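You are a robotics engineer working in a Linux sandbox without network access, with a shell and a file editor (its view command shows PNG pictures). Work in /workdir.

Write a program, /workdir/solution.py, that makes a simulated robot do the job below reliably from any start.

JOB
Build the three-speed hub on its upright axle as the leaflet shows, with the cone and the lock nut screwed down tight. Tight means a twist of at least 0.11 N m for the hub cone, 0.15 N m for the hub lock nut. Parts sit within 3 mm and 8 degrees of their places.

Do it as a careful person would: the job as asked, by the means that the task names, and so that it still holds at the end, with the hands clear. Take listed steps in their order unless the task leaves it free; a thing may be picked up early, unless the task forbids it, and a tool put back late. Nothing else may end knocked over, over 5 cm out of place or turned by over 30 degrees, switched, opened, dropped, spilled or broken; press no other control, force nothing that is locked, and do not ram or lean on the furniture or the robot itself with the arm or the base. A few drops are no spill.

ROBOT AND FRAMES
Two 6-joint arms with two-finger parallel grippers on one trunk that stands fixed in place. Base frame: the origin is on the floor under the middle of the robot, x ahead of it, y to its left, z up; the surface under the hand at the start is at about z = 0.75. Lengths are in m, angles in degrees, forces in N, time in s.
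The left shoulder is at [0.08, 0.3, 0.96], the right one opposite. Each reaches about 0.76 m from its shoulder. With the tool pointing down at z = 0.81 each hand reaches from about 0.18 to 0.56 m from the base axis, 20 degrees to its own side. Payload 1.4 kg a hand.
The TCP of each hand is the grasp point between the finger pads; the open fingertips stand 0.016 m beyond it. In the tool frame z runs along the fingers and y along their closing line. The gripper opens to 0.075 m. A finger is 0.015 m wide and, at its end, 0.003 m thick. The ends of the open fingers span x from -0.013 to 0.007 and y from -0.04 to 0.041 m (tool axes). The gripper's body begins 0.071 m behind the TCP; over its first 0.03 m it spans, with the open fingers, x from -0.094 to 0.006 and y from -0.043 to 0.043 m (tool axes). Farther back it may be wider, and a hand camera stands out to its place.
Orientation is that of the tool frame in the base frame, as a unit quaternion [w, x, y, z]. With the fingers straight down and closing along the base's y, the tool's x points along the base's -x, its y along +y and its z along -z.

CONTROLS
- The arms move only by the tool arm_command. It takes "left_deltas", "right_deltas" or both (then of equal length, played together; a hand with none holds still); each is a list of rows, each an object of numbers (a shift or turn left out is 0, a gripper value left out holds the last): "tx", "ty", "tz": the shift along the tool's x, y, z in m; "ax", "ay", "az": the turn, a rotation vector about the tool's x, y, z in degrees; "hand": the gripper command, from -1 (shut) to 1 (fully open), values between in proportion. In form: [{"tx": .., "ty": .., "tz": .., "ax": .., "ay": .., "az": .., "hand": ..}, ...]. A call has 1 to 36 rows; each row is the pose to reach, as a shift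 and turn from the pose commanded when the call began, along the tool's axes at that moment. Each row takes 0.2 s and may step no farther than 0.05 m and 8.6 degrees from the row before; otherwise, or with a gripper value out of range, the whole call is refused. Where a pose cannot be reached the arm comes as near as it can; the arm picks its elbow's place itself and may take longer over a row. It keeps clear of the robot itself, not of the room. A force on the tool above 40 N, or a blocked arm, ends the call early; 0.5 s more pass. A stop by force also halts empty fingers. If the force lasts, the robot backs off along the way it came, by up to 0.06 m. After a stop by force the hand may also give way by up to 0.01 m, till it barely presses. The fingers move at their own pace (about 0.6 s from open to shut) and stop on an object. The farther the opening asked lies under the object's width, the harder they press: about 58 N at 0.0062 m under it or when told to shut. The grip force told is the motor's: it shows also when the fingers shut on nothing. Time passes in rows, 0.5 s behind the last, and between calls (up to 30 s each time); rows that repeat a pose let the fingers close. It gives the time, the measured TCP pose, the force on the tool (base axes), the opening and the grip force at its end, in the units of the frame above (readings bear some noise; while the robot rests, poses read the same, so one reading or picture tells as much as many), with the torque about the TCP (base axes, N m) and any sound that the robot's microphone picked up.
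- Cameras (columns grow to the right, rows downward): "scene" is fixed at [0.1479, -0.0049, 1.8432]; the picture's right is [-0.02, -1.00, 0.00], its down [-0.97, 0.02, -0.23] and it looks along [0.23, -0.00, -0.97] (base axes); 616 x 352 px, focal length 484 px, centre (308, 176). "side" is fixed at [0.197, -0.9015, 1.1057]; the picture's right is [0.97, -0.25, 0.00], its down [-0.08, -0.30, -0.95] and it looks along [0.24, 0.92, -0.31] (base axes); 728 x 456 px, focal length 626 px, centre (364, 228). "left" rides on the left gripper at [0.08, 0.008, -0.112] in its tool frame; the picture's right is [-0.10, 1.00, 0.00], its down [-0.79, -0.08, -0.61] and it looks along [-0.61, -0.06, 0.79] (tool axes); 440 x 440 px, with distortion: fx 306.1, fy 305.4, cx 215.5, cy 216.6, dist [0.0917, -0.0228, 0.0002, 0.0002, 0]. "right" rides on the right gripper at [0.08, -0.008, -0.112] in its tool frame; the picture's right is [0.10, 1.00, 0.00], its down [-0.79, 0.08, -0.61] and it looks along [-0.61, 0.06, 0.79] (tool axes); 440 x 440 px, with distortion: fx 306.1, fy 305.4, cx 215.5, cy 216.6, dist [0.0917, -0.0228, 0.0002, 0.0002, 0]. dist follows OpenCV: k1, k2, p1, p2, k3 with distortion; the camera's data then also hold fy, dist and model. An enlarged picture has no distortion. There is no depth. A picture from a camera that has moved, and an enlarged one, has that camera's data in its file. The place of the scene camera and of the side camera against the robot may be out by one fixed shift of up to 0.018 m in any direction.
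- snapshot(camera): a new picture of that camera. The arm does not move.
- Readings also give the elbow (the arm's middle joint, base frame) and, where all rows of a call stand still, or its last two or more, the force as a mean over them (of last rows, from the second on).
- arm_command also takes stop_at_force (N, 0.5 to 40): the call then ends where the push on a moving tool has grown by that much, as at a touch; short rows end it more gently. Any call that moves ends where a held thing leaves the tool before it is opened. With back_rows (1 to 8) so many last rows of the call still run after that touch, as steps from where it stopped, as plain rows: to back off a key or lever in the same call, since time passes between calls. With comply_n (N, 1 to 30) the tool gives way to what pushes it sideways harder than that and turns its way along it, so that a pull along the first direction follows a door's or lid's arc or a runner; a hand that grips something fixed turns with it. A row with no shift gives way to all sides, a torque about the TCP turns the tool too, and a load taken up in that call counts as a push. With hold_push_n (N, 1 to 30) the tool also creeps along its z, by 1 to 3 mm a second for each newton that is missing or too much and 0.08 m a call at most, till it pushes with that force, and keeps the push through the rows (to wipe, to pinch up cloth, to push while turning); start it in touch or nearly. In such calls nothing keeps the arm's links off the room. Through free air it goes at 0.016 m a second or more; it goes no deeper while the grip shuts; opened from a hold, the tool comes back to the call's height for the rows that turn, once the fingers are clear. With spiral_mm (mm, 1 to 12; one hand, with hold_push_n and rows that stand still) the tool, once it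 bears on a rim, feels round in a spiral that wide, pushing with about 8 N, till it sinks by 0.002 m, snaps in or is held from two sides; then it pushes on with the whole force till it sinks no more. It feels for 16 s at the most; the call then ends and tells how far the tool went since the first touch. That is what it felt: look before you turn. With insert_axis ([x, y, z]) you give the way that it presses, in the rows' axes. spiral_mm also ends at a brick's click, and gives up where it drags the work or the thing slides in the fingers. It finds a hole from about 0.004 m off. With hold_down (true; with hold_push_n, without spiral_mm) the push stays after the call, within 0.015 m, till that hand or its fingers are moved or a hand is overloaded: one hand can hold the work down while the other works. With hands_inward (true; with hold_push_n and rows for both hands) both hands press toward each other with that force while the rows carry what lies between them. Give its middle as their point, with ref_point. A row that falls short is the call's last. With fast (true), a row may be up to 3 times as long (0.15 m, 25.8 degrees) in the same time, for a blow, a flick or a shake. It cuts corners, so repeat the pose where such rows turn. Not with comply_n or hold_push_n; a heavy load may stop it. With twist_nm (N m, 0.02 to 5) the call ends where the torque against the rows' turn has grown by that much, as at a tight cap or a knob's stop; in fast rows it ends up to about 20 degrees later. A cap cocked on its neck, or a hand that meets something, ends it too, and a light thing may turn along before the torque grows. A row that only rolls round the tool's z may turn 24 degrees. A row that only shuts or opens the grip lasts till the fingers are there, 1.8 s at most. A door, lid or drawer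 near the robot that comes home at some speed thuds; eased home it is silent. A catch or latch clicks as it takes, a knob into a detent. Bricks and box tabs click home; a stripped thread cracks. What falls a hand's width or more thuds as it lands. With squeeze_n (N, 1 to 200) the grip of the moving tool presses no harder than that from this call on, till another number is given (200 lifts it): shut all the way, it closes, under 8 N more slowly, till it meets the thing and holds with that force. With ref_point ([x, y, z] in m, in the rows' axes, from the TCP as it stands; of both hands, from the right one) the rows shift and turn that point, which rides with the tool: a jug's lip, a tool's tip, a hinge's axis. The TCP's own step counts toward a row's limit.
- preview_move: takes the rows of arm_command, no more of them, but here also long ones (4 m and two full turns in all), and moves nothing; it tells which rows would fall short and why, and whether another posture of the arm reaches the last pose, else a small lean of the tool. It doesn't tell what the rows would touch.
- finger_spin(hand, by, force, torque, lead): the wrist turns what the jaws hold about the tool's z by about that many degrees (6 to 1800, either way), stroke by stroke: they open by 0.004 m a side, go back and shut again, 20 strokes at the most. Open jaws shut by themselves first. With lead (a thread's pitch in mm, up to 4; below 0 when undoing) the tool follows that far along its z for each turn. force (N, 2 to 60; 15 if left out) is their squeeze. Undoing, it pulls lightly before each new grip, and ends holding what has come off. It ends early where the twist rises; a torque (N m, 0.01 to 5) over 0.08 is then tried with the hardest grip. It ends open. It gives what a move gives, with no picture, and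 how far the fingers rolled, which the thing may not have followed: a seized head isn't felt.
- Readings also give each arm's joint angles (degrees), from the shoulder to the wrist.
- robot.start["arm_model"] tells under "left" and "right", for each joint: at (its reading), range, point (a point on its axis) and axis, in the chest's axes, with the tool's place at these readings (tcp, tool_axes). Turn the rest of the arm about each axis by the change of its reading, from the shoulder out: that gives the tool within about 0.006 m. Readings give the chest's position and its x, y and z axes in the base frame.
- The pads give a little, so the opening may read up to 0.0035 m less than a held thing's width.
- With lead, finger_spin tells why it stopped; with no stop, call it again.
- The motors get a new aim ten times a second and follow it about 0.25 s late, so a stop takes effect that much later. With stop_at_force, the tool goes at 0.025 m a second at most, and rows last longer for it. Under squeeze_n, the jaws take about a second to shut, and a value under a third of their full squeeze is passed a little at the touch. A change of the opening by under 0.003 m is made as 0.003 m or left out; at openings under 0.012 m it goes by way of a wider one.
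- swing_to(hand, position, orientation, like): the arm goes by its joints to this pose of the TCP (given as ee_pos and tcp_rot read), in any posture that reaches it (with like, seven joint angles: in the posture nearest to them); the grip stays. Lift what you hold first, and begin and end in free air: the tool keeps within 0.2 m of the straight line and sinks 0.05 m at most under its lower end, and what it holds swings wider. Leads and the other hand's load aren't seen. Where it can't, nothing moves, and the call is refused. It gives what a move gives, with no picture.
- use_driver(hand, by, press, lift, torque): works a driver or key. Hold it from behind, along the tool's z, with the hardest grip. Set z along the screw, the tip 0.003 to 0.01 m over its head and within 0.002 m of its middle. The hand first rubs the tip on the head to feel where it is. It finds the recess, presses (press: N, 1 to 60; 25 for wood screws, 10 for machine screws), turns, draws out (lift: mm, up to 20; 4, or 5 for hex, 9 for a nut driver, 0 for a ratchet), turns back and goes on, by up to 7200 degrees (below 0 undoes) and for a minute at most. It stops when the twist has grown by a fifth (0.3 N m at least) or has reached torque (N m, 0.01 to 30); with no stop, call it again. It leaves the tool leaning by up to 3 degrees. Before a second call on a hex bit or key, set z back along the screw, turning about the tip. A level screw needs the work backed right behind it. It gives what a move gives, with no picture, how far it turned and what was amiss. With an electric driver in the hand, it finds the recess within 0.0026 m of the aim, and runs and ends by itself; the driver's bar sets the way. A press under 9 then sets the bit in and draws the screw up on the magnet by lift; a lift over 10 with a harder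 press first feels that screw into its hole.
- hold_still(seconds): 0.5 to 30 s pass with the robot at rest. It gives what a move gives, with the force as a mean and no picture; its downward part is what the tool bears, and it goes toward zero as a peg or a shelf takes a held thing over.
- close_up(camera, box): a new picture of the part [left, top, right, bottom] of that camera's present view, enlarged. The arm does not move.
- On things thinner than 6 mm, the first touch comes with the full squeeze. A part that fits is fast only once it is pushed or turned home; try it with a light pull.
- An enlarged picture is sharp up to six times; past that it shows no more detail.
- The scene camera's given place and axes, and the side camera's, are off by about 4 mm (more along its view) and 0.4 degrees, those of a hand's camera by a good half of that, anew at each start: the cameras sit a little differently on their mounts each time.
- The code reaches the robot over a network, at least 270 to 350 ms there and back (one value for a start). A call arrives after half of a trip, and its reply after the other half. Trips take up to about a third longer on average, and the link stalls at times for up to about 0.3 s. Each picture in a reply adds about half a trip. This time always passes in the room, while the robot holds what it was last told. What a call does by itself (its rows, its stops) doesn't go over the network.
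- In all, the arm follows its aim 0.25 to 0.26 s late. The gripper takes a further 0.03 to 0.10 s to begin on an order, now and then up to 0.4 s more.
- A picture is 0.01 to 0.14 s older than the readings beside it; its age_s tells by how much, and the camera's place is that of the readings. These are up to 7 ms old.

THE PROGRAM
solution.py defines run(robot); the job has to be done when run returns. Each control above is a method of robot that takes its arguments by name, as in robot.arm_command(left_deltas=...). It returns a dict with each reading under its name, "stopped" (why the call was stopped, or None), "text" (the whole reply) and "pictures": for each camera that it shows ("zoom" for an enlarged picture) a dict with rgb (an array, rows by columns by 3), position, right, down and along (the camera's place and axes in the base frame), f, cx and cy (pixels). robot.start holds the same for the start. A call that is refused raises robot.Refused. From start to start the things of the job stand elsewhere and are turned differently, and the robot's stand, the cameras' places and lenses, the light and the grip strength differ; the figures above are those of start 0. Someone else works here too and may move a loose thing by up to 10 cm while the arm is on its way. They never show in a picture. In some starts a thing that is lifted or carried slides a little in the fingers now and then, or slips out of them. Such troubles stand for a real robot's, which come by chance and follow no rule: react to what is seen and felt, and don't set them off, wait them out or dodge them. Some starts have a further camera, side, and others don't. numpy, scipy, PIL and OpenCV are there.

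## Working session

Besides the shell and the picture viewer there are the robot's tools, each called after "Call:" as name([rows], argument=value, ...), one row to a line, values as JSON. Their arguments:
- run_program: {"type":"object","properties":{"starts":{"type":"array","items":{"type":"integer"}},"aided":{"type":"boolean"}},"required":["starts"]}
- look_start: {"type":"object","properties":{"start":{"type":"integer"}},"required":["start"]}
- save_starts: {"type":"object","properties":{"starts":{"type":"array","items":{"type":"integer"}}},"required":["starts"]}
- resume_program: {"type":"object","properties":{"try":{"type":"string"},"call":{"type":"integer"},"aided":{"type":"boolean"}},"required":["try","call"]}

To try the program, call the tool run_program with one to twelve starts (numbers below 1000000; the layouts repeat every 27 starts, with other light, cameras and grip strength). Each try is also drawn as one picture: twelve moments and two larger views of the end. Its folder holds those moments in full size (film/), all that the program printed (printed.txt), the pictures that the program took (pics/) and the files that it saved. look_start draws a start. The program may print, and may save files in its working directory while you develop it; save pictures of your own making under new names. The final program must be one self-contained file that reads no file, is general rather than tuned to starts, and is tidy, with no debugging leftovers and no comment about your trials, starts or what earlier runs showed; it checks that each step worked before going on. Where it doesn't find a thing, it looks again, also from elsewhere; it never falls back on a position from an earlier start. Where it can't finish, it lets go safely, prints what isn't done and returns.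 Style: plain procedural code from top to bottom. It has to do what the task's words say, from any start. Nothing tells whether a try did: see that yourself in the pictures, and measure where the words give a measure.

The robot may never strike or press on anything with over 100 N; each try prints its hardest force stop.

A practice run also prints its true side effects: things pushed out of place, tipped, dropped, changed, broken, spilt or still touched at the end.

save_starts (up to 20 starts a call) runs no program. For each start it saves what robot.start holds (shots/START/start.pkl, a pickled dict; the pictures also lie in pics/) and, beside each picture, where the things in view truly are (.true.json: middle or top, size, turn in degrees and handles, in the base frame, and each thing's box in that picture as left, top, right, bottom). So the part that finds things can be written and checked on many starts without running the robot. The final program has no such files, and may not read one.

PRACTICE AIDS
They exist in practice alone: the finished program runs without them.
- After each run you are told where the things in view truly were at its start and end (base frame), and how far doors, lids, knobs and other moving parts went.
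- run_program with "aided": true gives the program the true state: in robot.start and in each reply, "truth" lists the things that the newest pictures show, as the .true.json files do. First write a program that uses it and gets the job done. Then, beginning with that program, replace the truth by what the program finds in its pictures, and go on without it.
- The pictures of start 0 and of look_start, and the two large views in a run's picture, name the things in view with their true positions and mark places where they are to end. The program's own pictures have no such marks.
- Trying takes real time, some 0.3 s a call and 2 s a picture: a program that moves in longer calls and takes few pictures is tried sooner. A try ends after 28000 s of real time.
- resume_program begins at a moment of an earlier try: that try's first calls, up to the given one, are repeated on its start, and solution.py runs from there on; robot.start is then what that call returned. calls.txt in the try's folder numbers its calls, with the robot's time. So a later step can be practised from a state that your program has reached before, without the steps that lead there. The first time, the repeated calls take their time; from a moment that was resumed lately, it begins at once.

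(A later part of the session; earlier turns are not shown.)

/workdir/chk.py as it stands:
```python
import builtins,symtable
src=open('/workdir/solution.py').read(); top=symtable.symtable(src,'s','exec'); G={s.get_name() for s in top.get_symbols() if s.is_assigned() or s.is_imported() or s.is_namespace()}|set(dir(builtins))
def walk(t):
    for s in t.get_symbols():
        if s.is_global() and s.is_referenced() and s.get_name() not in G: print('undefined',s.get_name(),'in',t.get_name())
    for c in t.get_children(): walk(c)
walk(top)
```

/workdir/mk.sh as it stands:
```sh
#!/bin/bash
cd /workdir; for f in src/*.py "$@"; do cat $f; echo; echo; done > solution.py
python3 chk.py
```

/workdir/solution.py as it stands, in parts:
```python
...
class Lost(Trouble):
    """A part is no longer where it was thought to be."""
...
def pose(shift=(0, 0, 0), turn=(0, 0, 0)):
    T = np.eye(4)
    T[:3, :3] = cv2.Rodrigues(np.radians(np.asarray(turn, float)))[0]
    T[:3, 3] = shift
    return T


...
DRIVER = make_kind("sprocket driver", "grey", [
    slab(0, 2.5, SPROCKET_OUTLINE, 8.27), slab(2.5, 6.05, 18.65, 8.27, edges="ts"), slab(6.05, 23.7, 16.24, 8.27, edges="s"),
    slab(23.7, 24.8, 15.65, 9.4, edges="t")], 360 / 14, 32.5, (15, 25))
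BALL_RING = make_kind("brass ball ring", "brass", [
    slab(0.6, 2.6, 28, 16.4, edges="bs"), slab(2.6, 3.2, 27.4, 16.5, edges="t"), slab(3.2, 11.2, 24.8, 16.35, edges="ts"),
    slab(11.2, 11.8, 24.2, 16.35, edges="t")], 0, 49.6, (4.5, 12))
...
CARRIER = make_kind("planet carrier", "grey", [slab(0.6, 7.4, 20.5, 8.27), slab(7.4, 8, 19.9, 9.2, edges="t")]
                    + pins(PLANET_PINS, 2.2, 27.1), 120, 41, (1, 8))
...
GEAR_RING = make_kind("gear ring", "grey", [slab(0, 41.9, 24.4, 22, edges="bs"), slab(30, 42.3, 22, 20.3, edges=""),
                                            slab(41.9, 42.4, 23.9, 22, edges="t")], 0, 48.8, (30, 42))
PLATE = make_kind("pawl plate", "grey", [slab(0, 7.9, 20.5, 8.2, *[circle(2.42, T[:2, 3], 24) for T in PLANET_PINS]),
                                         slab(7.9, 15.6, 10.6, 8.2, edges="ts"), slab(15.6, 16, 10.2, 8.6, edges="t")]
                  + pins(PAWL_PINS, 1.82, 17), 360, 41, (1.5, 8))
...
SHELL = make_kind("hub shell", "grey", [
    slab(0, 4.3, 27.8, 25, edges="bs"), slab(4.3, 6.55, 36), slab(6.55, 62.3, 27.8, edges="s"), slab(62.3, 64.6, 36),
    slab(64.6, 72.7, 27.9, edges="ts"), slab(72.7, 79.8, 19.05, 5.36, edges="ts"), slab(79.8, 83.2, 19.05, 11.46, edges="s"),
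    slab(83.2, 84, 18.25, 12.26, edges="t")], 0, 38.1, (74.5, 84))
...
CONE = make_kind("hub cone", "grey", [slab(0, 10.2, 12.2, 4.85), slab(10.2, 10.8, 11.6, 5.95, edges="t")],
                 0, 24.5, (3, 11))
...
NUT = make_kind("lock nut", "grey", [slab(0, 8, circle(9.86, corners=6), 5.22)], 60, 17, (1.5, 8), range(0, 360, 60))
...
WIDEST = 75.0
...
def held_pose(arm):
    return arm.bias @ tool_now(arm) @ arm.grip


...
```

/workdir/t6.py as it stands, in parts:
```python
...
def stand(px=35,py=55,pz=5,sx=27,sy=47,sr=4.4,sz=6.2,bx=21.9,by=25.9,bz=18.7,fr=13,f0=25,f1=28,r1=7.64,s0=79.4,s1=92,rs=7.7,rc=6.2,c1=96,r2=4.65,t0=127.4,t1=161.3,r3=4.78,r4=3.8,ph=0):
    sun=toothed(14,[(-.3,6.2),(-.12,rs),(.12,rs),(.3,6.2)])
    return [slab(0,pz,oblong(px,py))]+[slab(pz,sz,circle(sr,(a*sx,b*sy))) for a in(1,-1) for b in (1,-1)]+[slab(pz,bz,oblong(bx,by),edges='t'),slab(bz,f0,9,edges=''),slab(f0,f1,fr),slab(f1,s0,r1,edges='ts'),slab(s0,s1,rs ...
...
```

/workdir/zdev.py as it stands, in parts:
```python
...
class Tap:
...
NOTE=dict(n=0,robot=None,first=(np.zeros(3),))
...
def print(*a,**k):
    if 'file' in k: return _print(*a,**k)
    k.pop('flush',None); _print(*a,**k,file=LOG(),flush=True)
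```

```bash
cd /workdir && cat > x21.py <<'EOF'
final_run=run
def run(robot):
    global take, follow, bring_home, put_down
    cv2.setNumThreads(1)
    robot=Tap(robot); NOTE['robot']=robot; t0=time.time()
    rng=np.random.default_rng(int(robot.start['pictures']['left']['rgb'].sum()))
    real,real_follow,S,seen,JOB=take,follow,dict(left=None),[],[None]
    HEAVY=[DRIVER,BALL_RING,CARRIER,GEAR_RING,PLATE,SHELL,CONE,NUT]
    def my_follow(arm,poses,opening=None,**o):
        if S['left'] is None or arm.held is None or opening is not None: return real_follow(arm,poses,opening,**o)
        k=S['left']
        if k>=len(poses):
            S['left']-=len(poses); return real_follow(arm,poses,opening,**o)
        S['left']=None; part=arm.held
        if k: real_follow(arm,poses[:k],**o)
        if arm.held is None: return False
        part.pose=held_pose(arm); arm.held=None
        real_follow(arm,(poses[k:]+[poses[-1]]*3)[:3],min(arm.width+8,WIDEST))
        print('DROPPED',part.kind.name,(part.pose[:3,3]-JOB[0].stand[:3,3]).round(1),'call',robot.n)
        raise Lost(part,'was dropped')
    def my_take(job,part,way):
        JOB[0]=job; S['left']=None
        if part.kind in HEAVY and part.kind.name not in seen and rng.random()<0.4: S['left']=int(rng.integers(4,26))
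        seen.append(part.kind.name)
        return real(job,part,way)
    real_home=bring_home
    def my_home(*a):
        S['left']=None; return real_home(*a)
    take,follow,bring_home=my_take,my_follow,my_home
    try:
        final_run(robot)
    except Exception: print(traceback.format_exc()[-1200:])
    print('calls',robot.n,'wall',round(time.time()-t0),'in calls',round(robot.wall),'cpu',round(time.process_time()))
EOF
./mk.sh zdev.py x21.py; python3 -c "import ast;ast.parse(open('solution.py').read())"; rm -rf src_066; cp -r src src_066; grep -a -h -B3 "left the tool" runs/0[456]*/log.txt | grep -a "stopped in row" | sed 's/.*stopped=stopped in row \([0-9]*\).*/\1/' | tr '\n' ' '
```

```text
1 23 3 1558 2533 stroke -15.19 [-0.01, -0.06, -0.03] [0.2, 0.9, 0.9] 9.2 [0. 0. 0. 0. 0. 0.] stopped in row 3 (right hand): the held thing left the tool; the commanded pose is now the measured one 4 3 4 3 4 3 1501 2413 stroke -18.06 [-0.01, -0.03, -0.03] [0.2, 0.3, -0.8] 0.0 [0. 0. 0. 0. 0. 0.] stopped in row 3 (left hand): the held thing left the tool; the commanded pose is now the measured one 4 20 1 4 18 4 4 4 5 4 3 5 1 Trouble: the right arm was stopped on its way: stopped in row 1 (right hand): the held thing left the tool; the commanded pose is now the measured one. 2 2 1 1 4 4 7 6 2 3 1426 2274 stroke -15.41 [0.03, -0.05, -0.03] [-3.8, -2.2, -1.2] 0.0 [0. 0. 0. 0. 0. 0.] stopped in row 3 (right hand): the held thing left the tool; the commanded pose is now the measured one 3 7 19 6 28 6 
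```

Call:
run_program(starts=[300,301,302,303,304,305,306,307,308,309,310,311], aided=true)

```text
start 300: the program ran to its end; ended at 2584 s after 1560 calls; force stops 0; side effects: none; picture: runs/067_start300/film.png
truly, at the start (base frame, m): large hub ball cage middle [0.273, 0.064, 0.753], turned -124.0 degrees; sprocket driver middle [0.434, 0.222, 0.762], turned 80.0 degrees; brass ball ring middle [0.243, 0.17, 0.756], turned 8.0 degrees; red clutch spring middle [0.217, -0.157, 0.754], turned -70.0 degrees; sliding clutch middle [0.469, 0.143, 0.754], turned -139.0 degrees; planet carrier middle [0.342, 0.139, 0.764], turned 25.0 degrees; toothed gear ring middle [0.404, -0.136, 0.771], turned 154.0 degrees; pawl plate middle [0.391, -0.458, 0.759], turned -138.0 degrees; hub shell middle [0.579, -0.448, 0.792], turned 82.0 degrees; small hub ball cage middle [0.398, -0.28, 0.753], turned -48.0 degrees; green axle spacer middle [0.431, -0.206, 0.754], turned 147.0 degrees; planet gear middle [0.529, 0.313, 0.756], turned 124.0 degrees; planet gear middle [0.457, -0.003, 0.756], turned 13.0 degrees; planet gear middle [0.309, -0.127, 0.756], turned 168.0 degrees; blue pawl middle [0.464, -0.09, 0.755], turned 19.0 degrees; blue pawl middle [0.524, -0.2, 0.755], turned 0.0 degrees
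truly, at the end (base frame, m): large hub ball cage middle [0.395, -0.055, 0.782], turned 173.0 degrees; sprocket driver middle [0.395, -0.055, 0.793], turned 71.0 degrees; brass ball ring middle [0.396, -0.055, 0.795], turned 80.0 degrees; red clutch spring middle [0.395, -0.055, 0.81], turned -7.0 degrees; sliding clutch middle [0.395, -0.055, 0.819], turned 135.0 degrees; planet carrier middle [0.395, -0.055, 0.836], turned 37.0 degrees; toothed gear ring middle [0.395, -0.055, 0.822], turned 130.0 degrees; hub shell middle [0.395, -0.055, 0.835], turned 109.0 degrees; small hub ball cage middle [0.395, -0.055, 0.876], turned -40.0 degrees; green axle spacer middle [0.396, -0.055, 0.895], turned 141.0 degrees; planet gear middle [0.386, -0.044, 0.837], turned 69.0 degrees; planet gear middle [0.409, -0.053, 0.837], turned -126.0 degrees; planet gear middle [0.389, -0.068, 0.837], turned 173.0 degrees; blue pawl middle [0.378, -0.054, 0.855], turned 157.0 degrees; blue pawl middle [0.411, -0.057, 0.855], turned -23.0 degrees; hub cone middle [0.395, -0.055, 0.886], turned -3.0 degrees

start 301: the program ran to its end; ended at 1718 s after 1065 calls; force stops 0; side effects: none; picture: runs/067_start301/film.png
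truly, at the start (base frame, m): large hub ball cage middle [0.521, -0.019, 0.753], turned -146.0 degrees; sprocket driver middle [0.281, 0.369, 0.762], turned 65.0 degrees; brass ball ring middle [0.4, 0.411, 0.756], turned -141.0 degrees; red clutch spring middle [0.483, 0.205, 0.754], turned -54.0 degrees; sliding clutch middle [0.53, 0.081, 0.754], turned 172.0 degrees; planet carrier middle [0.514, 0.31, 0.764], turned 1.0 degrees; toothed gear ring middle [0.45, -0.027, 0.771], turned -49.0 degrees; pawl plate middle [0.562, 0.217, 0.759], turned 24.0 degrees; hub shell middle [0.371, -0.248, 0.792], turned -91.0 degrees; small hub ball cage middle [0.384, 0.039, 0.753], turned 85.0 degrees; green axle spacer middle [0.305, 0.021, 0.754], turned -109.0 degrees; planet gear middle [0.294, 0.25, 0.756], turned -77.0 degrees; planet gear middle [0.391, -0.098, 0.756], turned -163.0 degrees; planet gear middle [0.269, 0.303, 0.756], turned 144.0 degrees; blue pawl middle [0.365, 0.172, 0.755], turned -48.0 degrees; blue pawl middle [0.341, 0.206, 0.755], turned -46.0 degrees
truly, at the end (base frame, m):

start 302: the program ran to its end; ended at 2250 s after 1417 calls; force stops 0; side effects: none; picture: runs/067_start302/film.png
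truly, at the start (base frame, m): large hub ball cage middle [0.405, 0.231, 0.753], turned -96.0 degrees; sprocket driver middle [0.502, 0.363, 0.762], turned 25.0 degrees; brass ball ring middle [0.482, 0.191, 0.756], turned 41.0 degrees; red clutch spring middle [0.592, 0.257, 0.754], turned 117.0 degrees; sliding clutch middle [0.575, 0.034, 0.754], turned -119.0 degrees; planet carrier middle [0.523, -0.051, 0.764], turned -104.0 degrees; toothed gear ring middle [0.324, -0.133, 0.771], turned 124.0 degrees; pawl plate middle [0.345, 0.074, 0.759], turned -72.0 degrees; hub shell middle [0.52, -0.176, 0.792], turned 174.0 degrees; small hub ball cage middle [0.363, -0.059, 0.753], turned 41.0 degrees; green axle spacer middle [0.596, -0.04, 0.754], turned 46.0 degrees; planet gear middle [0.623, 0.068, 0.756], turned -171.0 degrees; planet gear middle [0.661, 0.023, 0.756], turned 0.0 degrees; planet gear middle [0.57, 0.144, 0.756], turned 85.0 degrees; blue pawl middle [0.41, 0.144, 0.755], turned -39.0 degrees; blue pawl middle [0.387, 0.009, 0.755], turned -158.0 degrees
truly, at the end (base frame, m): large hub ball cage middle [0.495, 0.095, 0.782], turned -111.0 degrees; sprocket driver middle [0.495, 0.095, 0.793], turned 0.0 degrees; brass ball ring middle [0.495, 0.095, 0.795], turned 36.0 degrees; red clutch spring middle [0.495, 0.095, 0.81], turned 99.0 degrees; sliding clutch middle [0.495, 0.095, 0.819], turned 162.0 degrees; planet carrier middle [0.495, 0.095, 0.836], turned -35.0 degrees; toothed gear ring middle [0.495, 0.095, 0.822], turned 166.0 degrees; pawl plate middle [0.496, 0.095, 0.851], turned -155.0 degrees; hub shell middle [0.495, 0.095, 0.835], turned -171.0 degrees; small hub ball cage middle [0.495, 0.095, 0.876], turned 76.0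 degrees; green axle spacer middle [0.495, 0.095, 0.895], turned 47.0 degrees; planet gear middle [0.502, 0.082, 0.837], turned -9.0 degrees; planet gear middle [0.503, 0.107, 0.837], turned -80.0 degrees; planet gear middle [0.481, 0.096, 0.837], turned 117.0 degrees; blue pawl middle [0.484, 0.084, 0.855], turned -154.0 degrees; blue pawl middle [0.508, 0.107, 0.855], turned 25.0 degrees

start 303: the program ran to its end; ended at 2301 s after 1345 calls; force stops 0; side effects: none; picture: runs/067_start303/film.png
truly, at the start (base frame, m): large hub ball cage middle [0.432, 0.305, 0.753], turned -77.0 degrees; sprocket driver middle [0.313, 0.014, 0.762], turned 10.0 degrees; brass ball ring middle [0.366, 0.253, 0.756], turned 87.0 degrees; red clutch spring middle [0.284, 0.392, 0.754], turned 100.0 degrees; sliding clutch middle [0.286, 0.185, 0.754], turned 147.0 degrees; planet carrier middle [0.32, 0.108, 0.764], turned 111.0 degrees; toothed gear ring middle [0.411, -0.172, 0.771], turned -1.0 degrees; pawl plate middle [0.402, -0.332, 0.759], turned 14.0 degrees; hub shell middle [0.519, -0.002, 0.792], turned -135.0 degrees; small hub ball cage middle [0.348, -0.259, 0.753], turned 180.0 degrees; green axle spacer middle [0.567, -0.221, 0.754], turned -161.0 degrees; planet gear middle [0.403, -0.067, 0.756], turned -25.0 degrees; planet gear middle [0.443, 0.14, 0.756], turned 110.0 degrees; blue pawl middle [0.408, -0.117, 0.755], turned -121.0 degrees; blue pawl middle [0.486, -0.425, 0.755], turned 84.0 degrees; hub cone middle [0.512, -0.229, 0.755], turned -158.0 degrees
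truly, at the end (base frame, m): large hub ball cage middle [0.445, -0.005, 0.782], turned -95.0 degrees; sprocket driver middle [0.445, -0.005, 0.793], turned 39.0 degrees; brass ball ring middle [0.446, -0.005, 0.795], turned 83.0 degrees; red clutch spring middle [0.445, -0.005, 0.81], turned 20.0 degrees; sliding clutch middle [0.445, -0.005, 0.819], turned 97.0 degrees; planet carrier middle [0.445, -0.005, 0.836], turned -170.0 degrees; toothed gear ring middle [0.445, -0.006, 0.822], turned -8.0 degrees; pawl plate middle [0.446, -0.005, 0.851], turned -170.0 degrees; hub shell middle [0.445, -0.005, 0.835], turned -179.0 degrees; small hub ball cage middle [0.445, -0.005, 0.876], turned -179.0 degrees; green axle spacer middle [0.446, -0.005, 0.895], turned -150.0 degrees; planet gear middle [0.456, 0.005, 0.837], turned 157.0 degrees; planet gear middle [0.448, -0.019, 0.837], turned 158.0 degrees; blue pawl middle [0.46, 0.003, 0.855], turned 12.0 degrees; blue pawl middle [0.431, -0.013, 0.855], turned -169.0 degrees; hub cone middle [0.445, -0.005, 0.886], turned -148.0 degrees

start 304: the program ran to its end; ended at 2169 s after 1368 calls; force stops 0; side effects: none; picture: runs/067_start304/film.png
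truly, at the start (base frame, m): large hub ball cage middle [0.317, 0.298, 0.753], turned -156.0 degrees; sprocket driver middle [0.458, 0.384, 0.762], turned -66.0 degrees; brass ball ring middle [0.567, 0.473, 0.756], turned -64.0 degrees; red clutch spring middle [0.322, -0.029, 0.754], turned 101.0 degrees; sliding clutch middle [0.264, 0.24, 0.754], turned 172.0 degrees; planet carrier middle [0.58, -0.114, 0.764], turned -118.0 degrees; toothed gear ring middle [0.296, 0.158, 0.771], turned 171.0 degrees; pawl plate middle [0.454, -0.21, 0.759], turned -100.0 degrees; hub shell middle [0.544, -0.288, 0.792], turned -13.0 degrees; small hub ball cage middle [0.48, -0.143, 0.753], turned -62.0 degrees; green axle spacer middle [0.359, -0.072, 0.754], turned 95.0 degrees; planet gear middle [0.378, 0.172, 0.756], turned 145.0 degrees; planet gear middle [0.495, 0.281, 0.756], turned 62.0 degrees; planet gear middle [0.478, 0.018, 0.756], turned 112.0 degrees; blue pawl middle [0.388, 0.012, 0.755], turned -121.0 degrees; blue pawl middle [0.508, 0.008, 0.755], turned -170.0 degrees
truly, at the end (base frame, m): brass ball ring middle [0.446, 0.095, 0.795], turned -88.0 degrees; red clutch spring middle [0.445, 0.095, 0.81], turned 139.0 degrees; planet carrier middle [0.445, 0.095, 0.836], turned -41.0 degrees; pawl plate middle [0.445, 0.095, 0.851], turned -163.0 degrees; hub shell middle [0.445, 0.095, 0.835], turned 12.0 degrees; small hub ball cage middle [0.445, 0.095, 0.876], turned -47.0 degrees; green axle spacer middle [0.445, 0.095, 0.895], turned 135.0 degrees; planet gear middle [0.431, 0.097, 0.837], turned 152.0 degrees; planet gear middle [0.454, 0.106, 0.837], turned -69.0 degrees; planet gear middle [0.45, 0.082, 0.837], turned 145.0 degrees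; blue pawl middle [0.432, 0.086, 0.855], turned -161.0 degrees; blue pawl middle [0.458, 0.104, 0.855], turned 18.0 degrees; hub cone middle [0.445, 0.095, 0.886], turned 47.0 degrees; hub lock nut middle [0.445, 0.095, 0.903], turned 179.0 degrees; hub leaflet middle [0.681, 0.159, 0.883], turned -89.0 degrees; stabiliser nut middle [0.045, -0.47, 0.754], turned 180.0 degrees

start 305: the program ran to its end; ended at 2191 s after 1371 calls; force stops 0; side effects: none; picture: runs/067_start305/film.png
truly, at the start (base frame, m): large hub ball cage middle [0.398, 0.29, 0.753], turned 15.0 degrees; sprocket driver middle [0.295, 0.244, 0.762], turned 154.0 degrees; brass ball ring middle [0.269, 0.117, 0.756], turned 135.0 degrees; red clutch spring middle [0.514, 0.246, 0.754], turned 58.0 degrees; sliding clutch middle [0.385, -0.106, 0.754], turned -173.0 degrees; planet carrier middle [0.419, 0.024, 0.764], turned -100.0 degrees; toothed gear ring middle [0.292, -0.303, 0.771], turned 115.0 degrees; pawl plate middle [0.448, -0.423, 0.759], turned 180.0 degrees; hub shell middle [0.282, -0.455, 0.792], turned 66.0 degrees; small hub ball cage middle [0.406, -0.478, 0.753], turned -14.0 degrees; green axle spacer middle [0.574, -0.02, 0.754], turned -73.0 degrees; planet gear middle [0.579, 0.075, 0.756], turned 115.0 degrees; planet gear middle [0.542, 0.045, 0.756], turned -105.0 degrees; planet gear middle [0.486, 0.135, 0.756], turned 86.0 degrees; blue pawl middle [0.554, 0.171, 0.755], turned -49.0 degrees; blue pawl middle [0.493, -0.27, 0.755], turned -2.0 degrees
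truly, at the end (base frame, m): large hub ball cage middle [0.445, -0.055, 0.782], turned -8.0 degrees; sprocket driver middle [0.445, -0.055, 0.793], turned 68.0 degrees; brass ball ring middle [0.445, -0.056, 0.795], turned -88.0 degrees; sliding clutch middle [0.445, -0.055, 0.819], turned 126.0 degrees; planet carrier middle [0.445, -0.055, 0.836], turned -114.0 degrees; toothed gear ring middle [0.446, -0.055, 0.822], turned -173.0 degrees; pawl plate middle [0.446, -0.055, 0.851], turned 5.0 degrees; hub shell middle [0.207, -0.259, 0.781], turned 86.0 degrees; small hub ball cage middle [0.406, -0.478, 0.753], turned -14.0 degrees; green axle spacer middle [0.574, -0.02, 0.754], turned -73.0 degrees; planet gear middle [0.459, -0.061, 0.837], turned -74.0 degrees; planet gear middle [0.434, -0.064, 0.837], turned -52.0 degrees; planet gear middle [0.444, -0.041, 0.837], turned 25.0 degrees; blue pawl middle [0.431, -0.062, 0.855], turned -175.0 degrees; blue pawl middle [0.46, -0.049, 0.855], turned 9.0 degrees; hub cone middle [0.389, -0.243, 0.755], turned 53.0 degrees

start 306: the program ran to its end; ended at 2450 s after 1516 calls; force stops 0; side effects: none; picture: runs/067_start306/film.png
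truly, at the start (base frame, m): large hub ball cage middle [0.533, 0.025, 0.753], turned 101.0 degrees; sprocket driver middle [0.51, 0.401, 0.762], turned -131.0 degrees; brass ball ring middle [0.383, 0.272, 0.756], turned -62.0 degrees; red clutch spring middle [0.398, -0.043, 0.754], turned 31.0 degrees; sliding clutch middle [0.485, 0.09, 0.754], turned -29.0 degrees; toothed gear ring middle [0.32, -0.048, 0.771], turned 115.0 degrees; pawl plate middle [0.511, -0.134, 0.759], turned -27.0 degrees; hub shell middle [0.576, -0.421, 0.792], turned 62.0 degrees; small hub ball cage middle [0.344, -0.263, 0.753], turned 4.0 degrees; green axle spacer middle [0.366, -0.331, 0.754], turned -35.0 degrees; planet gear middle [0.414, 0.098, 0.756], turned -60.0 degrees; planet gear middle [0.603, 0.222, 0.756], turned 173.0 degrees; planet gear middle [0.541, 0.204, 0.756], turned 42.0 degrees; blue pawl middle [0.423, -0.271, 0.755], turned -125.0 degrees; blue pawl middle [0.466, -0.078, 0.755], turned -94.0 degrees; hub cone middle [0.376, -0.142, 0.755], turned -69.0 degrees
truly, at the end (base frame, m): large hub ball cage middle [0.445, -0.005, 0.782], turned 112.0 degrees; sprocket driver middle [0.445, -0.005, 0.793], turned -158.0 degrees; brass ball ring middle [0.445, -0.005, 0.795], turned -60.0 degrees; red clutch spring middle [0.445, -0.005, 0.81], turned 33.0 degrees; sliding clutch middle [0.445, -0.005, 0.819], turned 24.0 degrees; planet carrier middle [0.445, -0.005, 0.836], turned -49.0 degrees; toothed gear ring middle [0.445, -0.005, 0.822], turned -141.0 degrees; pawl plate middle [0.445, -0.005, 0.851], turned -167.0 degrees; hub shell middle [0.445, -0.005, 0.835], turned 97.0 degrees; small hub ball cage middle [0.445, -0.005, 0.876], turned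 -22.0 degrees; green axle spacer middle [0.445, -0.005, 0.895], turned -10.0 degrees; planet gear middle [0.447, -0.019, 0.837], turned 1.0 degrees; planet gear middle [0.456, 0.004, 0.837], turned 45.0 degrees; planet gear middle [0.431, 0.0, 0.837], turned 36.0 degrees; blue pawl middle [0.458, 0.003, 0.855], turned 16.0 degrees; blue pawl middle [0.431, -0.014, 0.855], turned -167.0 degrees

start 307: the program ran to its end; ended at 2405 s after 1431 calls; force stops 0; side effects: none; picture: runs/067_start307/film.png
truly, at the start (base frame, m): large hub ball cage middle [0.371, -0.053, 0.753], turned -68.0 degrees; sprocket driver middle [0.428, 0.392, 0.762], turned -82.0 degrees; brass ball ring middle [0.414, 0.264, 0.756], turned 134.0 degrees; red clutch spring middle [0.387, 0.127, 0.754], turned 57.0 degrees; sliding clutch middle [0.335, 0.336, 0.754], turned 147.0 degrees; planet carrier middle [0.265, 0.177, 0.764], turned -46.0 degrees; toothed gear ring middle [0.3, -0.011, 0.771], turned -78.0 degrees; pawl plate middle [0.546, -0.047, 0.759], turned -135.0 degrees; hub shell middle [0.371, -0.374, 0.792], turned 172.0 degrees; small hub ball cage middle [0.44, 0.061, 0.753], turned 2.0 degrees; green axle spacer middle [0.393, -0.16, 0.754], turned 78.0 degrees; planet gear middle [0.536, 0.057, 0.756], turned 104.0 degrees; planet gear middle [0.446, 0.102, 0.756], turned 29.0 degrees; blue pawl middle [0.276, -0.19, 0.755], turned -5.0 degrees; blue pawl middle [0.365, -0.221, 0.755], turned 89.0 degrees; hub cone middle [0.521, -0.163, 0.755], turned -41.0 degrees
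truly, at the end (base frame, m): large hub ball cage middle [0.445, -0.005, 0.782], turned -89.0 degrees; sprocket driver middle [0.445, -0.005, 0.793], turned -119.0 degrees; brass ball ring middle [0.445, -0.005, 0.795], turned 122.0 degrees; red clutch spring middle [0.445, -0.005, 0.81], turned 74.0 degrees; sliding clutch middle [0.445, -0.005, 0.819], turned 110.0 degrees; planet carrier middle [0.445, -0.005, 0.836], turned 6.0 degrees; toothed gear ring middle [0.445, -0.005, 0.822], turned -41.0 degrees; pawl plate middle [0.446, -0.005, 0.851], turned 6.0 degrees; hub shell middle [0.445, -0.005, 0.835], turned -155.0 degrees; small hub ball cage middle [0.445, -0.005, 0.876], turned 65.0 degrees; green axle spacer middle [0.445, -0.005, 0.895], turned 75.0 degrees; planet gear middle [0.458, -0.011, 0.837], turned -80.0 degrees; planet gear middle [0.444, 0.009, 0.837], turned -33.0 degrees; blue pawl middle [0.431, -0.011, 0.855], turned -172.0 degrees; blue pawl middle [0.46, 0.002, 0.855], turned 9.0 degrees; hub cone middle [0.445, -0.005, 0.886], turned -43.0 degrees

start 308: the program ran to its end; ended at 945 s after 533 calls; force stops 0; side effects: gearhub driver on the floor; picture: runs/067_start308/film.png
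truly, at the start (base frame, m): large hub ball cage middle [0.463, -0.236, 0.753], turned 37.0 degrees; sprocket driver middle [0.401, -0.052, 0.762], turned -86.0 degrees; brass ball ring middle [0.619, 0.203, 0.756], turned -27.0 degrees; red clutch spring middle [0.312, 0.082, 0.754], turned 167.0 degrees; sliding clutch middle [0.401, 0.078, 0.754], turned -118.0 degrees; planet carrier middle [0.34, 0.183, 0.764], turned -55.0 degrees; toothed gear ring middle [0.533, -0.295, 0.771], turned 1.0 degrees; pawl plate middle [0.452, 0.21, 0.759], turned -24.0 degrees; hub shell middle [0.491, -0.393, 0.792], turned 167.0 degrees; small hub ball cage middle [0.354, -0.314, 0.753], turned 150.0 degrees; green axle spacer middle [0.591, 0.049, 0.754], turned -141.0 degrees; planet gear middle [0.337, -0.238, 0.756], turned 172.0 degrees; planet gear middle [0.375, 0.306, 0.756], turned -27.0 degrees; planet gear middle [0.46, 0.296, 0.756], turned -134.0 degrees; blue pawl middle [0.458, -0.089, 0.755], turned -100.0 degrees; blue pawl middle [0.54, 0.056, 0.755], turned -88.0 degrees
truly, at the end (base frame, m): large hub ball cage middle [0.495, -0.005, 0.782], turned 51.0 degrees; sprocket driver middle [-0.145, -0.242, 0.02], turned 136.0 degrees; brass ball ring middle [0.619, 0.203, 0.756], turned -27.0 degrees; red clutch spring middle [0.312, 0.082, 0.754], turned 167.0 degrees; sliding clutch middle [0.401, 0.078, 0.754], turned -118.0 degrees; planet carrier middle [0.34, 0.183, 0.764], turned -55.0 degrees; toothed gear ring middle [0.533, -0.295, 0.771], turned 1.0 degrees; pawl plate middle [0.452, 0.21, 0.759], turned -24.0 degrees; hub shell middle [0.491, -0.393, 0.792], turned 167.0 degrees; small hub ball cage middle [0.354, -0.314, 0.753], turned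 150.0 degrees; green axle spacer middle [0.591, 0.049, 0.754], turned -141.0 degrees; planet gear middle [0.337, -0.238, 0.756], turned 172.0 degrees; planet gear middle [0.375, 0.306, 0.756], turned -27.0 degrees; planet gear middle [0.46, 0.296, 0.756], turned -134.0 degrees; blue pawl middle [0.458, -0.089, 0.755], turned -100.0 degrees; blue pawl middle [0.54, 0.056, 0.755], turned -88.0 degrees

start 309: the program ran to its end; ended at 1041 s after 636 calls; force stops 0; side effects: none; picture: runs/067_start309/film.png
truly, at the start (base frame, m): large hub ball cage middle [0.332, 0.053, 0.753], turned 111.0 degrees; sprocket driver middle [0.294, -0.015, 0.762], turned 5.0 degrees; brass ball ring middle [0.252, 0.181, 0.756], turned 127.0 degrees; red clutch spring middle [0.42, 0.404, 0.754], turned 103.0 degrees; sliding clutch middle [0.264, 0.3, 0.754], turned 85.0 degrees; planet carrier middle [0.434, -0.039, 0.764], turned 91.0 degrees; toothed gear ring middle [0.376, -0.132, 0.771], turned 16.0 degrees; pawl plate middle [0.547, 0.219, 0.759], turned -21.0 degrees; hub shell middle [0.273, -0.255, 0.792], turned 178.0 degrees; small hub ball cage middle [0.376, 0.068, 0.753], turned -172.0 degrees; green axle spacer middle [0.543, 0.151, 0.754], turned 10.0 degrees; planet gear middle [0.331, 0.344, 0.756], turned -42.0 degrees; planet gear middle [0.38, 0.129, 0.756], turned 99.0 degrees; blue pawl middle [0.517, -0.08, 0.755], turned 21.0 degrees; blue pawl middle [0.478, -0.361, 0.755], turned -62.0 degrees; hub cone middle [0.406, -0.206, 0.755], turned -144.0 degrees
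truly, at the end (base frame, m):

start 310: the program ran to its end; ended at 2418 s after 1509 calls; force stops 0; side effects: none; picture: runs/067_start310/film.png
truly, at the start (base frame, m): large hub ball cage middle [0.28, 0.127, 0.753], turned 50.0 degrees; sprocket driver middle [0.473, 0.281, 0.762], turned 93.0 degrees; brass ball ring middle [0.628, 0.334, 0.756], turned -153.0 degrees; red clutch spring middle [0.414, 0.104, 0.754], turned 58.0 degrees; sliding clutch middle [0.352, 0.288, 0.754], turned -142.0 degrees; planet carrier middle [0.557, 0.127, 0.764], turned 84.0 degrees; toothed gear ring middle [0.438, -0.195, 0.771], turned -10.0 degrees; pawl plate middle [0.3, -0.005, 0.759], turned 135.0 degrees; hub shell middle [0.272, -0.138, 0.792], turned 94.0 degrees; small hub ball cage middle [0.556, 0.04, 0.753], turned 53.0 degrees; green axle spacer middle [0.426, -0.083, 0.754], turned 11.0 degrees; planet gear middle [0.504, 0.033, 0.756], turned -8.0 degrees; planet gear middle [0.46, -0.137, 0.756], turned -144.0 degrees; planet gear middle [0.423, 0.063, 0.756], turned -78.0 degrees; blue pawl middle [0.35, 0.107, 0.755], turned -41.0 degrees; blue pawl middle [0.338, -0.134, 0.755], turned 94.0 degrees
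truly, at the end (base frame, m): large hub ball cage middle [0.445, -0.005, 0.782], turned 7.0 degrees; sprocket driver middle [0.445, -0.005, 0.793], turned 83.0 degrees; brass ball ring middle [0.445, -0.005, 0.795], turned -165.0 degrees; red clutch spring middle [0.445, -0.005, 0.81], turned 73.0 degrees; sliding clutch middle [0.445, -0.005, 0.819], turned -164.0 degrees; planet carrier middle [0.445, -0.005, 0.836], turned 127.0 degrees; toothed gear ring middle [0.445, -0.005, 0.822], turned 2.0 degrees; pawl plate middle [0.445, -0.005, 0.851], turned 8.0 degrees; hub shell middle [0.445, -0.005, 0.835], turned 81.0 degrees; small hub ball cage middle [0.445, -0.005, 0.876], turned 64.0 degrees; green axle spacer middle [0.445, -0.004, 0.895], turned -59.0 degrees; planet gear middle [0.443, 0.009, 0.837], turned -44.0 degrees; planet gear middle [0.433, -0.013, 0.837], turned -60.0 degrees; planet gear middle [0.458, -0.011, 0.837], turned 164.0 degrees; blue pawl middle [0.459, 0.002, 0.855], turned 9.0 degrees; blue pawl middle [0.431, -0.012, 0.855], turned -171.0 degrees

start 311: the program ran to its end; ended at 2029 s after 1149 calls; force stops 0; side effects: none; picture: runs/067_start311/film.png
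truly, at the start (base frame, m): large hub ball cage middle [0.584, 0.028, 0.753], turned -162.0 degrees; sprocket driver middle [0.533, 0.26, 0.762], turned 148.0 degrees; brass ball ring middle [0.541, 0.157, 0.756], turned 127.0 degrees; red clutch spring middle [0.393, 0.12, 0.754], turned -100.0 degrees; sliding clutch middle [0.433, 0.231, 0.754], turned 8.0 degrees; planet carrier middle [0.494, 0.388, 0.764], turned -142.0 degrees; toothed gear ring middle [0.362, -0.157, 0.771], turned -145.0 degrees; pawl plate middle [0.511, -0.186, 0.759], turned 121.0 degrees; hub shell middle [0.695, -0.235, 0.792], turned -102.0 degrees; small hub ball cage middle [0.608, -0.234, 0.753], turned -164.0 degrees; green axle spacer middle [0.546, -0.024, 0.754], turned -176.0 degrees; planet gear middle [0.432, 0.385, 0.756], turned -160.0 degrees; planet gear middle [0.273, -0.005, 0.756], turned 23.0 degrees; planet gear middle [0.381, 0.163, 0.756], turned 2.0 degrees; blue pawl middle [0.466, -0.066, 0.755], turned 30.0 degrees; blue pawl middle [0.383, -0.091, 0.755], turned 100.0 degrees
truly, at the end (base frame, m): large hub ball cage middle [0.495, 0.045, 0.782], turned -122.0 degrees; sprocket driver middle [0.495, 0.045, 0.793], turned 134.0 degrees; brass ball ring middle [0.496, 0.045, 0.795], turned 127.0 degrees; red clutch spring middle [0.495, 0.045, 0.81], turned -112.0 degrees; sliding clutch middle [0.495, 0.045, 0.819], turned -40.0 degrees; planet carrier middle [0.495, 0.045, 0.836], turned 91.0 degrees; toothed gear ring middle [0.495, 0.045, 0.822], turned -145.0 degrees; pawl plate middle [0.495, 0.045, 0.851], turned -27.0 degrees; hub shell middle [0.635, -0.241, 0.793], turned -95.0 degrees; small hub ball cage middle [0.59, -0.235, 0.754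], turned -157.0 degrees; green axle spacer middle [0.546, -0.024, 0.754], turned -176.0 degrees; planet gear middle [0.502, 0.033, 0.837], turned -47.0 degrees; planet gear middle [0.502, 0.058, 0.837], turned -68.0 degrees; blue pawl middle [0.478, 0.048, 0.855], turned 153.0 degrees; blue pawl middle [0.51, 0.043, 0.855], turned -26.0 degrees; hub cone middle [0.511, -0.268, 0.755], turned 101.0 degrees
```

```bash
cd /workdir; for d in runs/067_*; do echo "== $d $(grep -a -c CHECKPOINT $d/log.txt)"; grep -a "DROPPED\|Trouble\|Not done\|is built\|TURNOVER\|Error\|RESCUE" $d/log.txt | cut -c1-130 | head -24; done
```

```text
== runs/067_start300 19
DROPPED planet carrier [-34.1 158.6 180.6] call 491
Trouble: the planet carrier was dropped.
DROPPED pawl plate [  23.8 -325.4  181.3] call 802
Trouble: the pawl plate was dropped.
DROPPED lock nut [ 70.  -48.9 180.3] call 1339
Trouble: the lock nut was dropped.
The hub is built and screwed tight.
== runs/067_start301 10
DROPPED brass ball ring [-38.9 298.6 214.8] call 239
Trouble: the brass ball ring was dropped.
247 373 TURNOVER tipped brass ball ring left 50 10 4.0 -35 1 [380. 369.99] -77.69
DROPPED gear ring [  -0.8 -119.5  138.5] call 737
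Trouble: the gear ring was dropped.
Trouble: the tipped gear ring lies where no hand can stand it up.
Trouble: no gear ring is to be seen.
Trouble: no gear ring is to be seen.
Trouble: no gear ring is to be seen.
Trouble: no gear ring is to be seen.
Trouble: no gear ring is to be seen.
Trouble: no gear ring is to be seen.
Trouble: no gear ring is to be seen.
Trouble: no gear ring is to be seen.
Trouble: no gear ring is to be seen.
Trouble: no gear ring is to be seen.
Trouble: no gear ring is to be seen.
Trouble: no gear ring is to be seen.
Not done: gear ring, pawl plate, blue pawl, blue pawl, hub shell, small ball cage, hub cone, green spacer, lock nut.
== runs/067_start302 19
Trouble: the large ball cage is not where it lay.
Trouble: the lock nut can't be lined up.
The hub is built and screwed tight.
== runs/067_start303 19
DROPPED brass ball ring [-77.6 260.4 163. ] call 235
Trouble: the brass ball ring was dropped.
Trouble: the blue pawl is not where it lay.
The hub is built and screwed tight.
== runs/067_start304 19
DROPPED sprocket driver [ 26.8 135.2 204. ] call 176
Trouble: the sprocket driver was dropped.
Trouble: the brass ball ring slipped out of the fingers.
The hub is built and screwed tight.
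== runs/067_start305 14
DROPPED sprocket driver [-33.3 140.3 204. ] call 178
Trouble: the sprocket driver was dropped.
DROPPED brass ball ring [-18.7  20.2 214.3] call 266
Trouble: the brass ball ring was dropped.
312 436 TURNOVER tipped brass ball ring left 50 310 4.0 -35 1 [300. 67.81] 45.94
DROPPED pawl plate [  -2.6 -369.9   91.1] call 813
Trouble: the pawl plate was dropped.
DROPPED hub shell [-169.8 -395.8  182.4] call 1085
Trouble: the hub shell was dropped.
Trouble: no hub shell is to be seen.
1275 2000 TURNOVER tipped hub shell right -10 0 4.0 70 [301.41 49.88 837.37] 55.44
Trouble: the tipped hub shell is not where it lay.
Trouble: no hub shell is to be seen.
Trouble: no hub shell is to be seen.
Trouble: no hub shell is to be seen.
Trouble: no hub shell is to be seen.
Trouble: no hub shell is to be seen.
Trouble: no hub shell is to be seen.
Trouble: no hub shell is to be seen.
Trouble: no hub shell is to be seen.
Trouble: no hub shell is to be seen.
Trouble: no hub shell is to be seen.
Trouble: no hub shell is to be seen.
Not done: hub shell, small ball cage, hub cone, green spacer, lock nut.
== runs/067_start306 19
Trouble: the sprocket driver is not where it lay.
DROPPED brass ball ring [  3.   72.5 214.2] call 249
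Trouble: the brass ball ring was dropped.
DROPPED planet carrier [-134.3  151.4  178. ] call 440
Trouble: the planet carrier was dropped.
DROPPED gear ring [-89.1 -22.7 191.4] call 701
Trouble: the gear ring was dropped.
DROPPED pawl plate [  54.6 -136.6   36. ] call 854
Trouble: the pawl plate was dropped.
The hub is built and screwed tight.
== runs/067_start307 19
DROPPED sprocket driver [-27.5 396.6 153.7] call 171
Trouble: the sprocket driver was dropped.
DROPPED pawl plate [ 96.4 -46.9  50.3] call 703
Trouble: the pawl plate was dropped.
Trouble: the fingers missed the small ball cage.
DROPPED lock nut [  33.5 -104.9   42.1] call 1240
Trouble: the lock nut was dropped.
The hub is built and screwed tight.
== runs/067_start308 2
DROPPED sprocket driver [ -4.7  -2.5 202.3] call 199
Trouble: the sprocket driver was dropped.
Trouble: no sprocket driver is to be seen.
Trouble: no sprocket driver is to be seen.
Trouble: no sprocket driver is to be seen.
Trouble: no sprocket driver is to be seen.
Trouble: no sprocket driver is to be seen.
Trouble: no sprocket driver is to be seen.
Trouble: no sprocket driver is to be seen.
Trouble: no sprocket driver is to be seen.
Trouble: no sprocket driver is to be seen.
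Trouble: no sprocket driver is to be seen.
Trouble: no sprocket driver is to be seen.
Trouble: no sprocket driver is to be seen.
Trouble: no sprocket driver is to be seen.
Not done: sprocket driver, brass ball ring, red spring, sliding clutch, planet carrier, planet gear, planet gear, planet gear, gea
== runs/067_start309 3
DROPPED sprocket driver [-157.6 -104.3  131.8] call 193
Trouble: the sprocket driver was dropped.
232 297 TURNOVER tipped sprocket driver right 50 70 4.0 -35 1 [300. -92.64] 100.84
270 367 TURNOVER tipped sprocket driver right 30 180 4.0 -35 1 [300. -92.64] 100.84
Trouble: the sprocket driver slipped out of the fingers.
DROPPED brass ball ring [-193.2   90.4  153.3] call 394
Trouble: the brass ball ring was dropped.
Trouble: no brass ball ring is to be seen.
Trouble: no brass ball ring is to be seen.
Trouble: no brass ball ring is to be seen.
Trouble: no brass ball ring is to be seen.
Trouble: no brass ball ring is to be seen.
Trouble: no brass ball ring is to be seen.
Trouble: no brass ball ring is to be seen.
Trouble: no brass ball ring is to be seen.
Trouble: no brass ball ring is to be seen.
Trouble: no brass ball ring is to be seen.
Trouble: no brass ball ring is to be seen.
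Trouble: no brass ball ring is to be seen.
Trouble: no brass ball ring is to be seen.
Not done: brass ball ring, red spring, sliding clutch, planet carrier, planet gear, planet gear, planet gear, gear ring, pawl plat
== runs/067_start310 19
DROPPED gear ring [ -15.  -191.3   63.3] call 606
Trouble: the gear ring was dropped.
614 925 TURNOVER tipped gear ring right 40 180 4.0 -35 0 [340. -268.17] 36.46
Trouble: the fingers can't get round the blue pawl.
The hub is built and screwed tight.
== runs/067_start311 14
Trouble: the red spring is not where it lay.
DROPPED gear ring [-141.  -205.9   89.3] call 680
Trouble: the gear ring was dropped.
DROPPED hub shell [ 157.7 -287.5  101.1] call 976
Trouble: the hub shell was dropped.
Trouble: no hub shell is to be seen.
Trouble: no hub shell is to be seen.
Trouble: no hub shell is to be seen.
Trouble: no hub shell is to be seen.
Trouble: no hub shell is to be seen.
Trouble: no hub shell is to be seen.
Trouble: no hub shell is to be seen.
Trouble: no hub shell is to be seen.
Trouble: no hub shell is to be seen.
Trouble: no hub shell is to be seen.
Trouble: no hub shell is to be seen.
Trouble: no hub shell is to be seen.
Trouble: no hub shell is to be seen.
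Not done: hub shell, small ball cage, hub cone, green spacer, lock nut.
```

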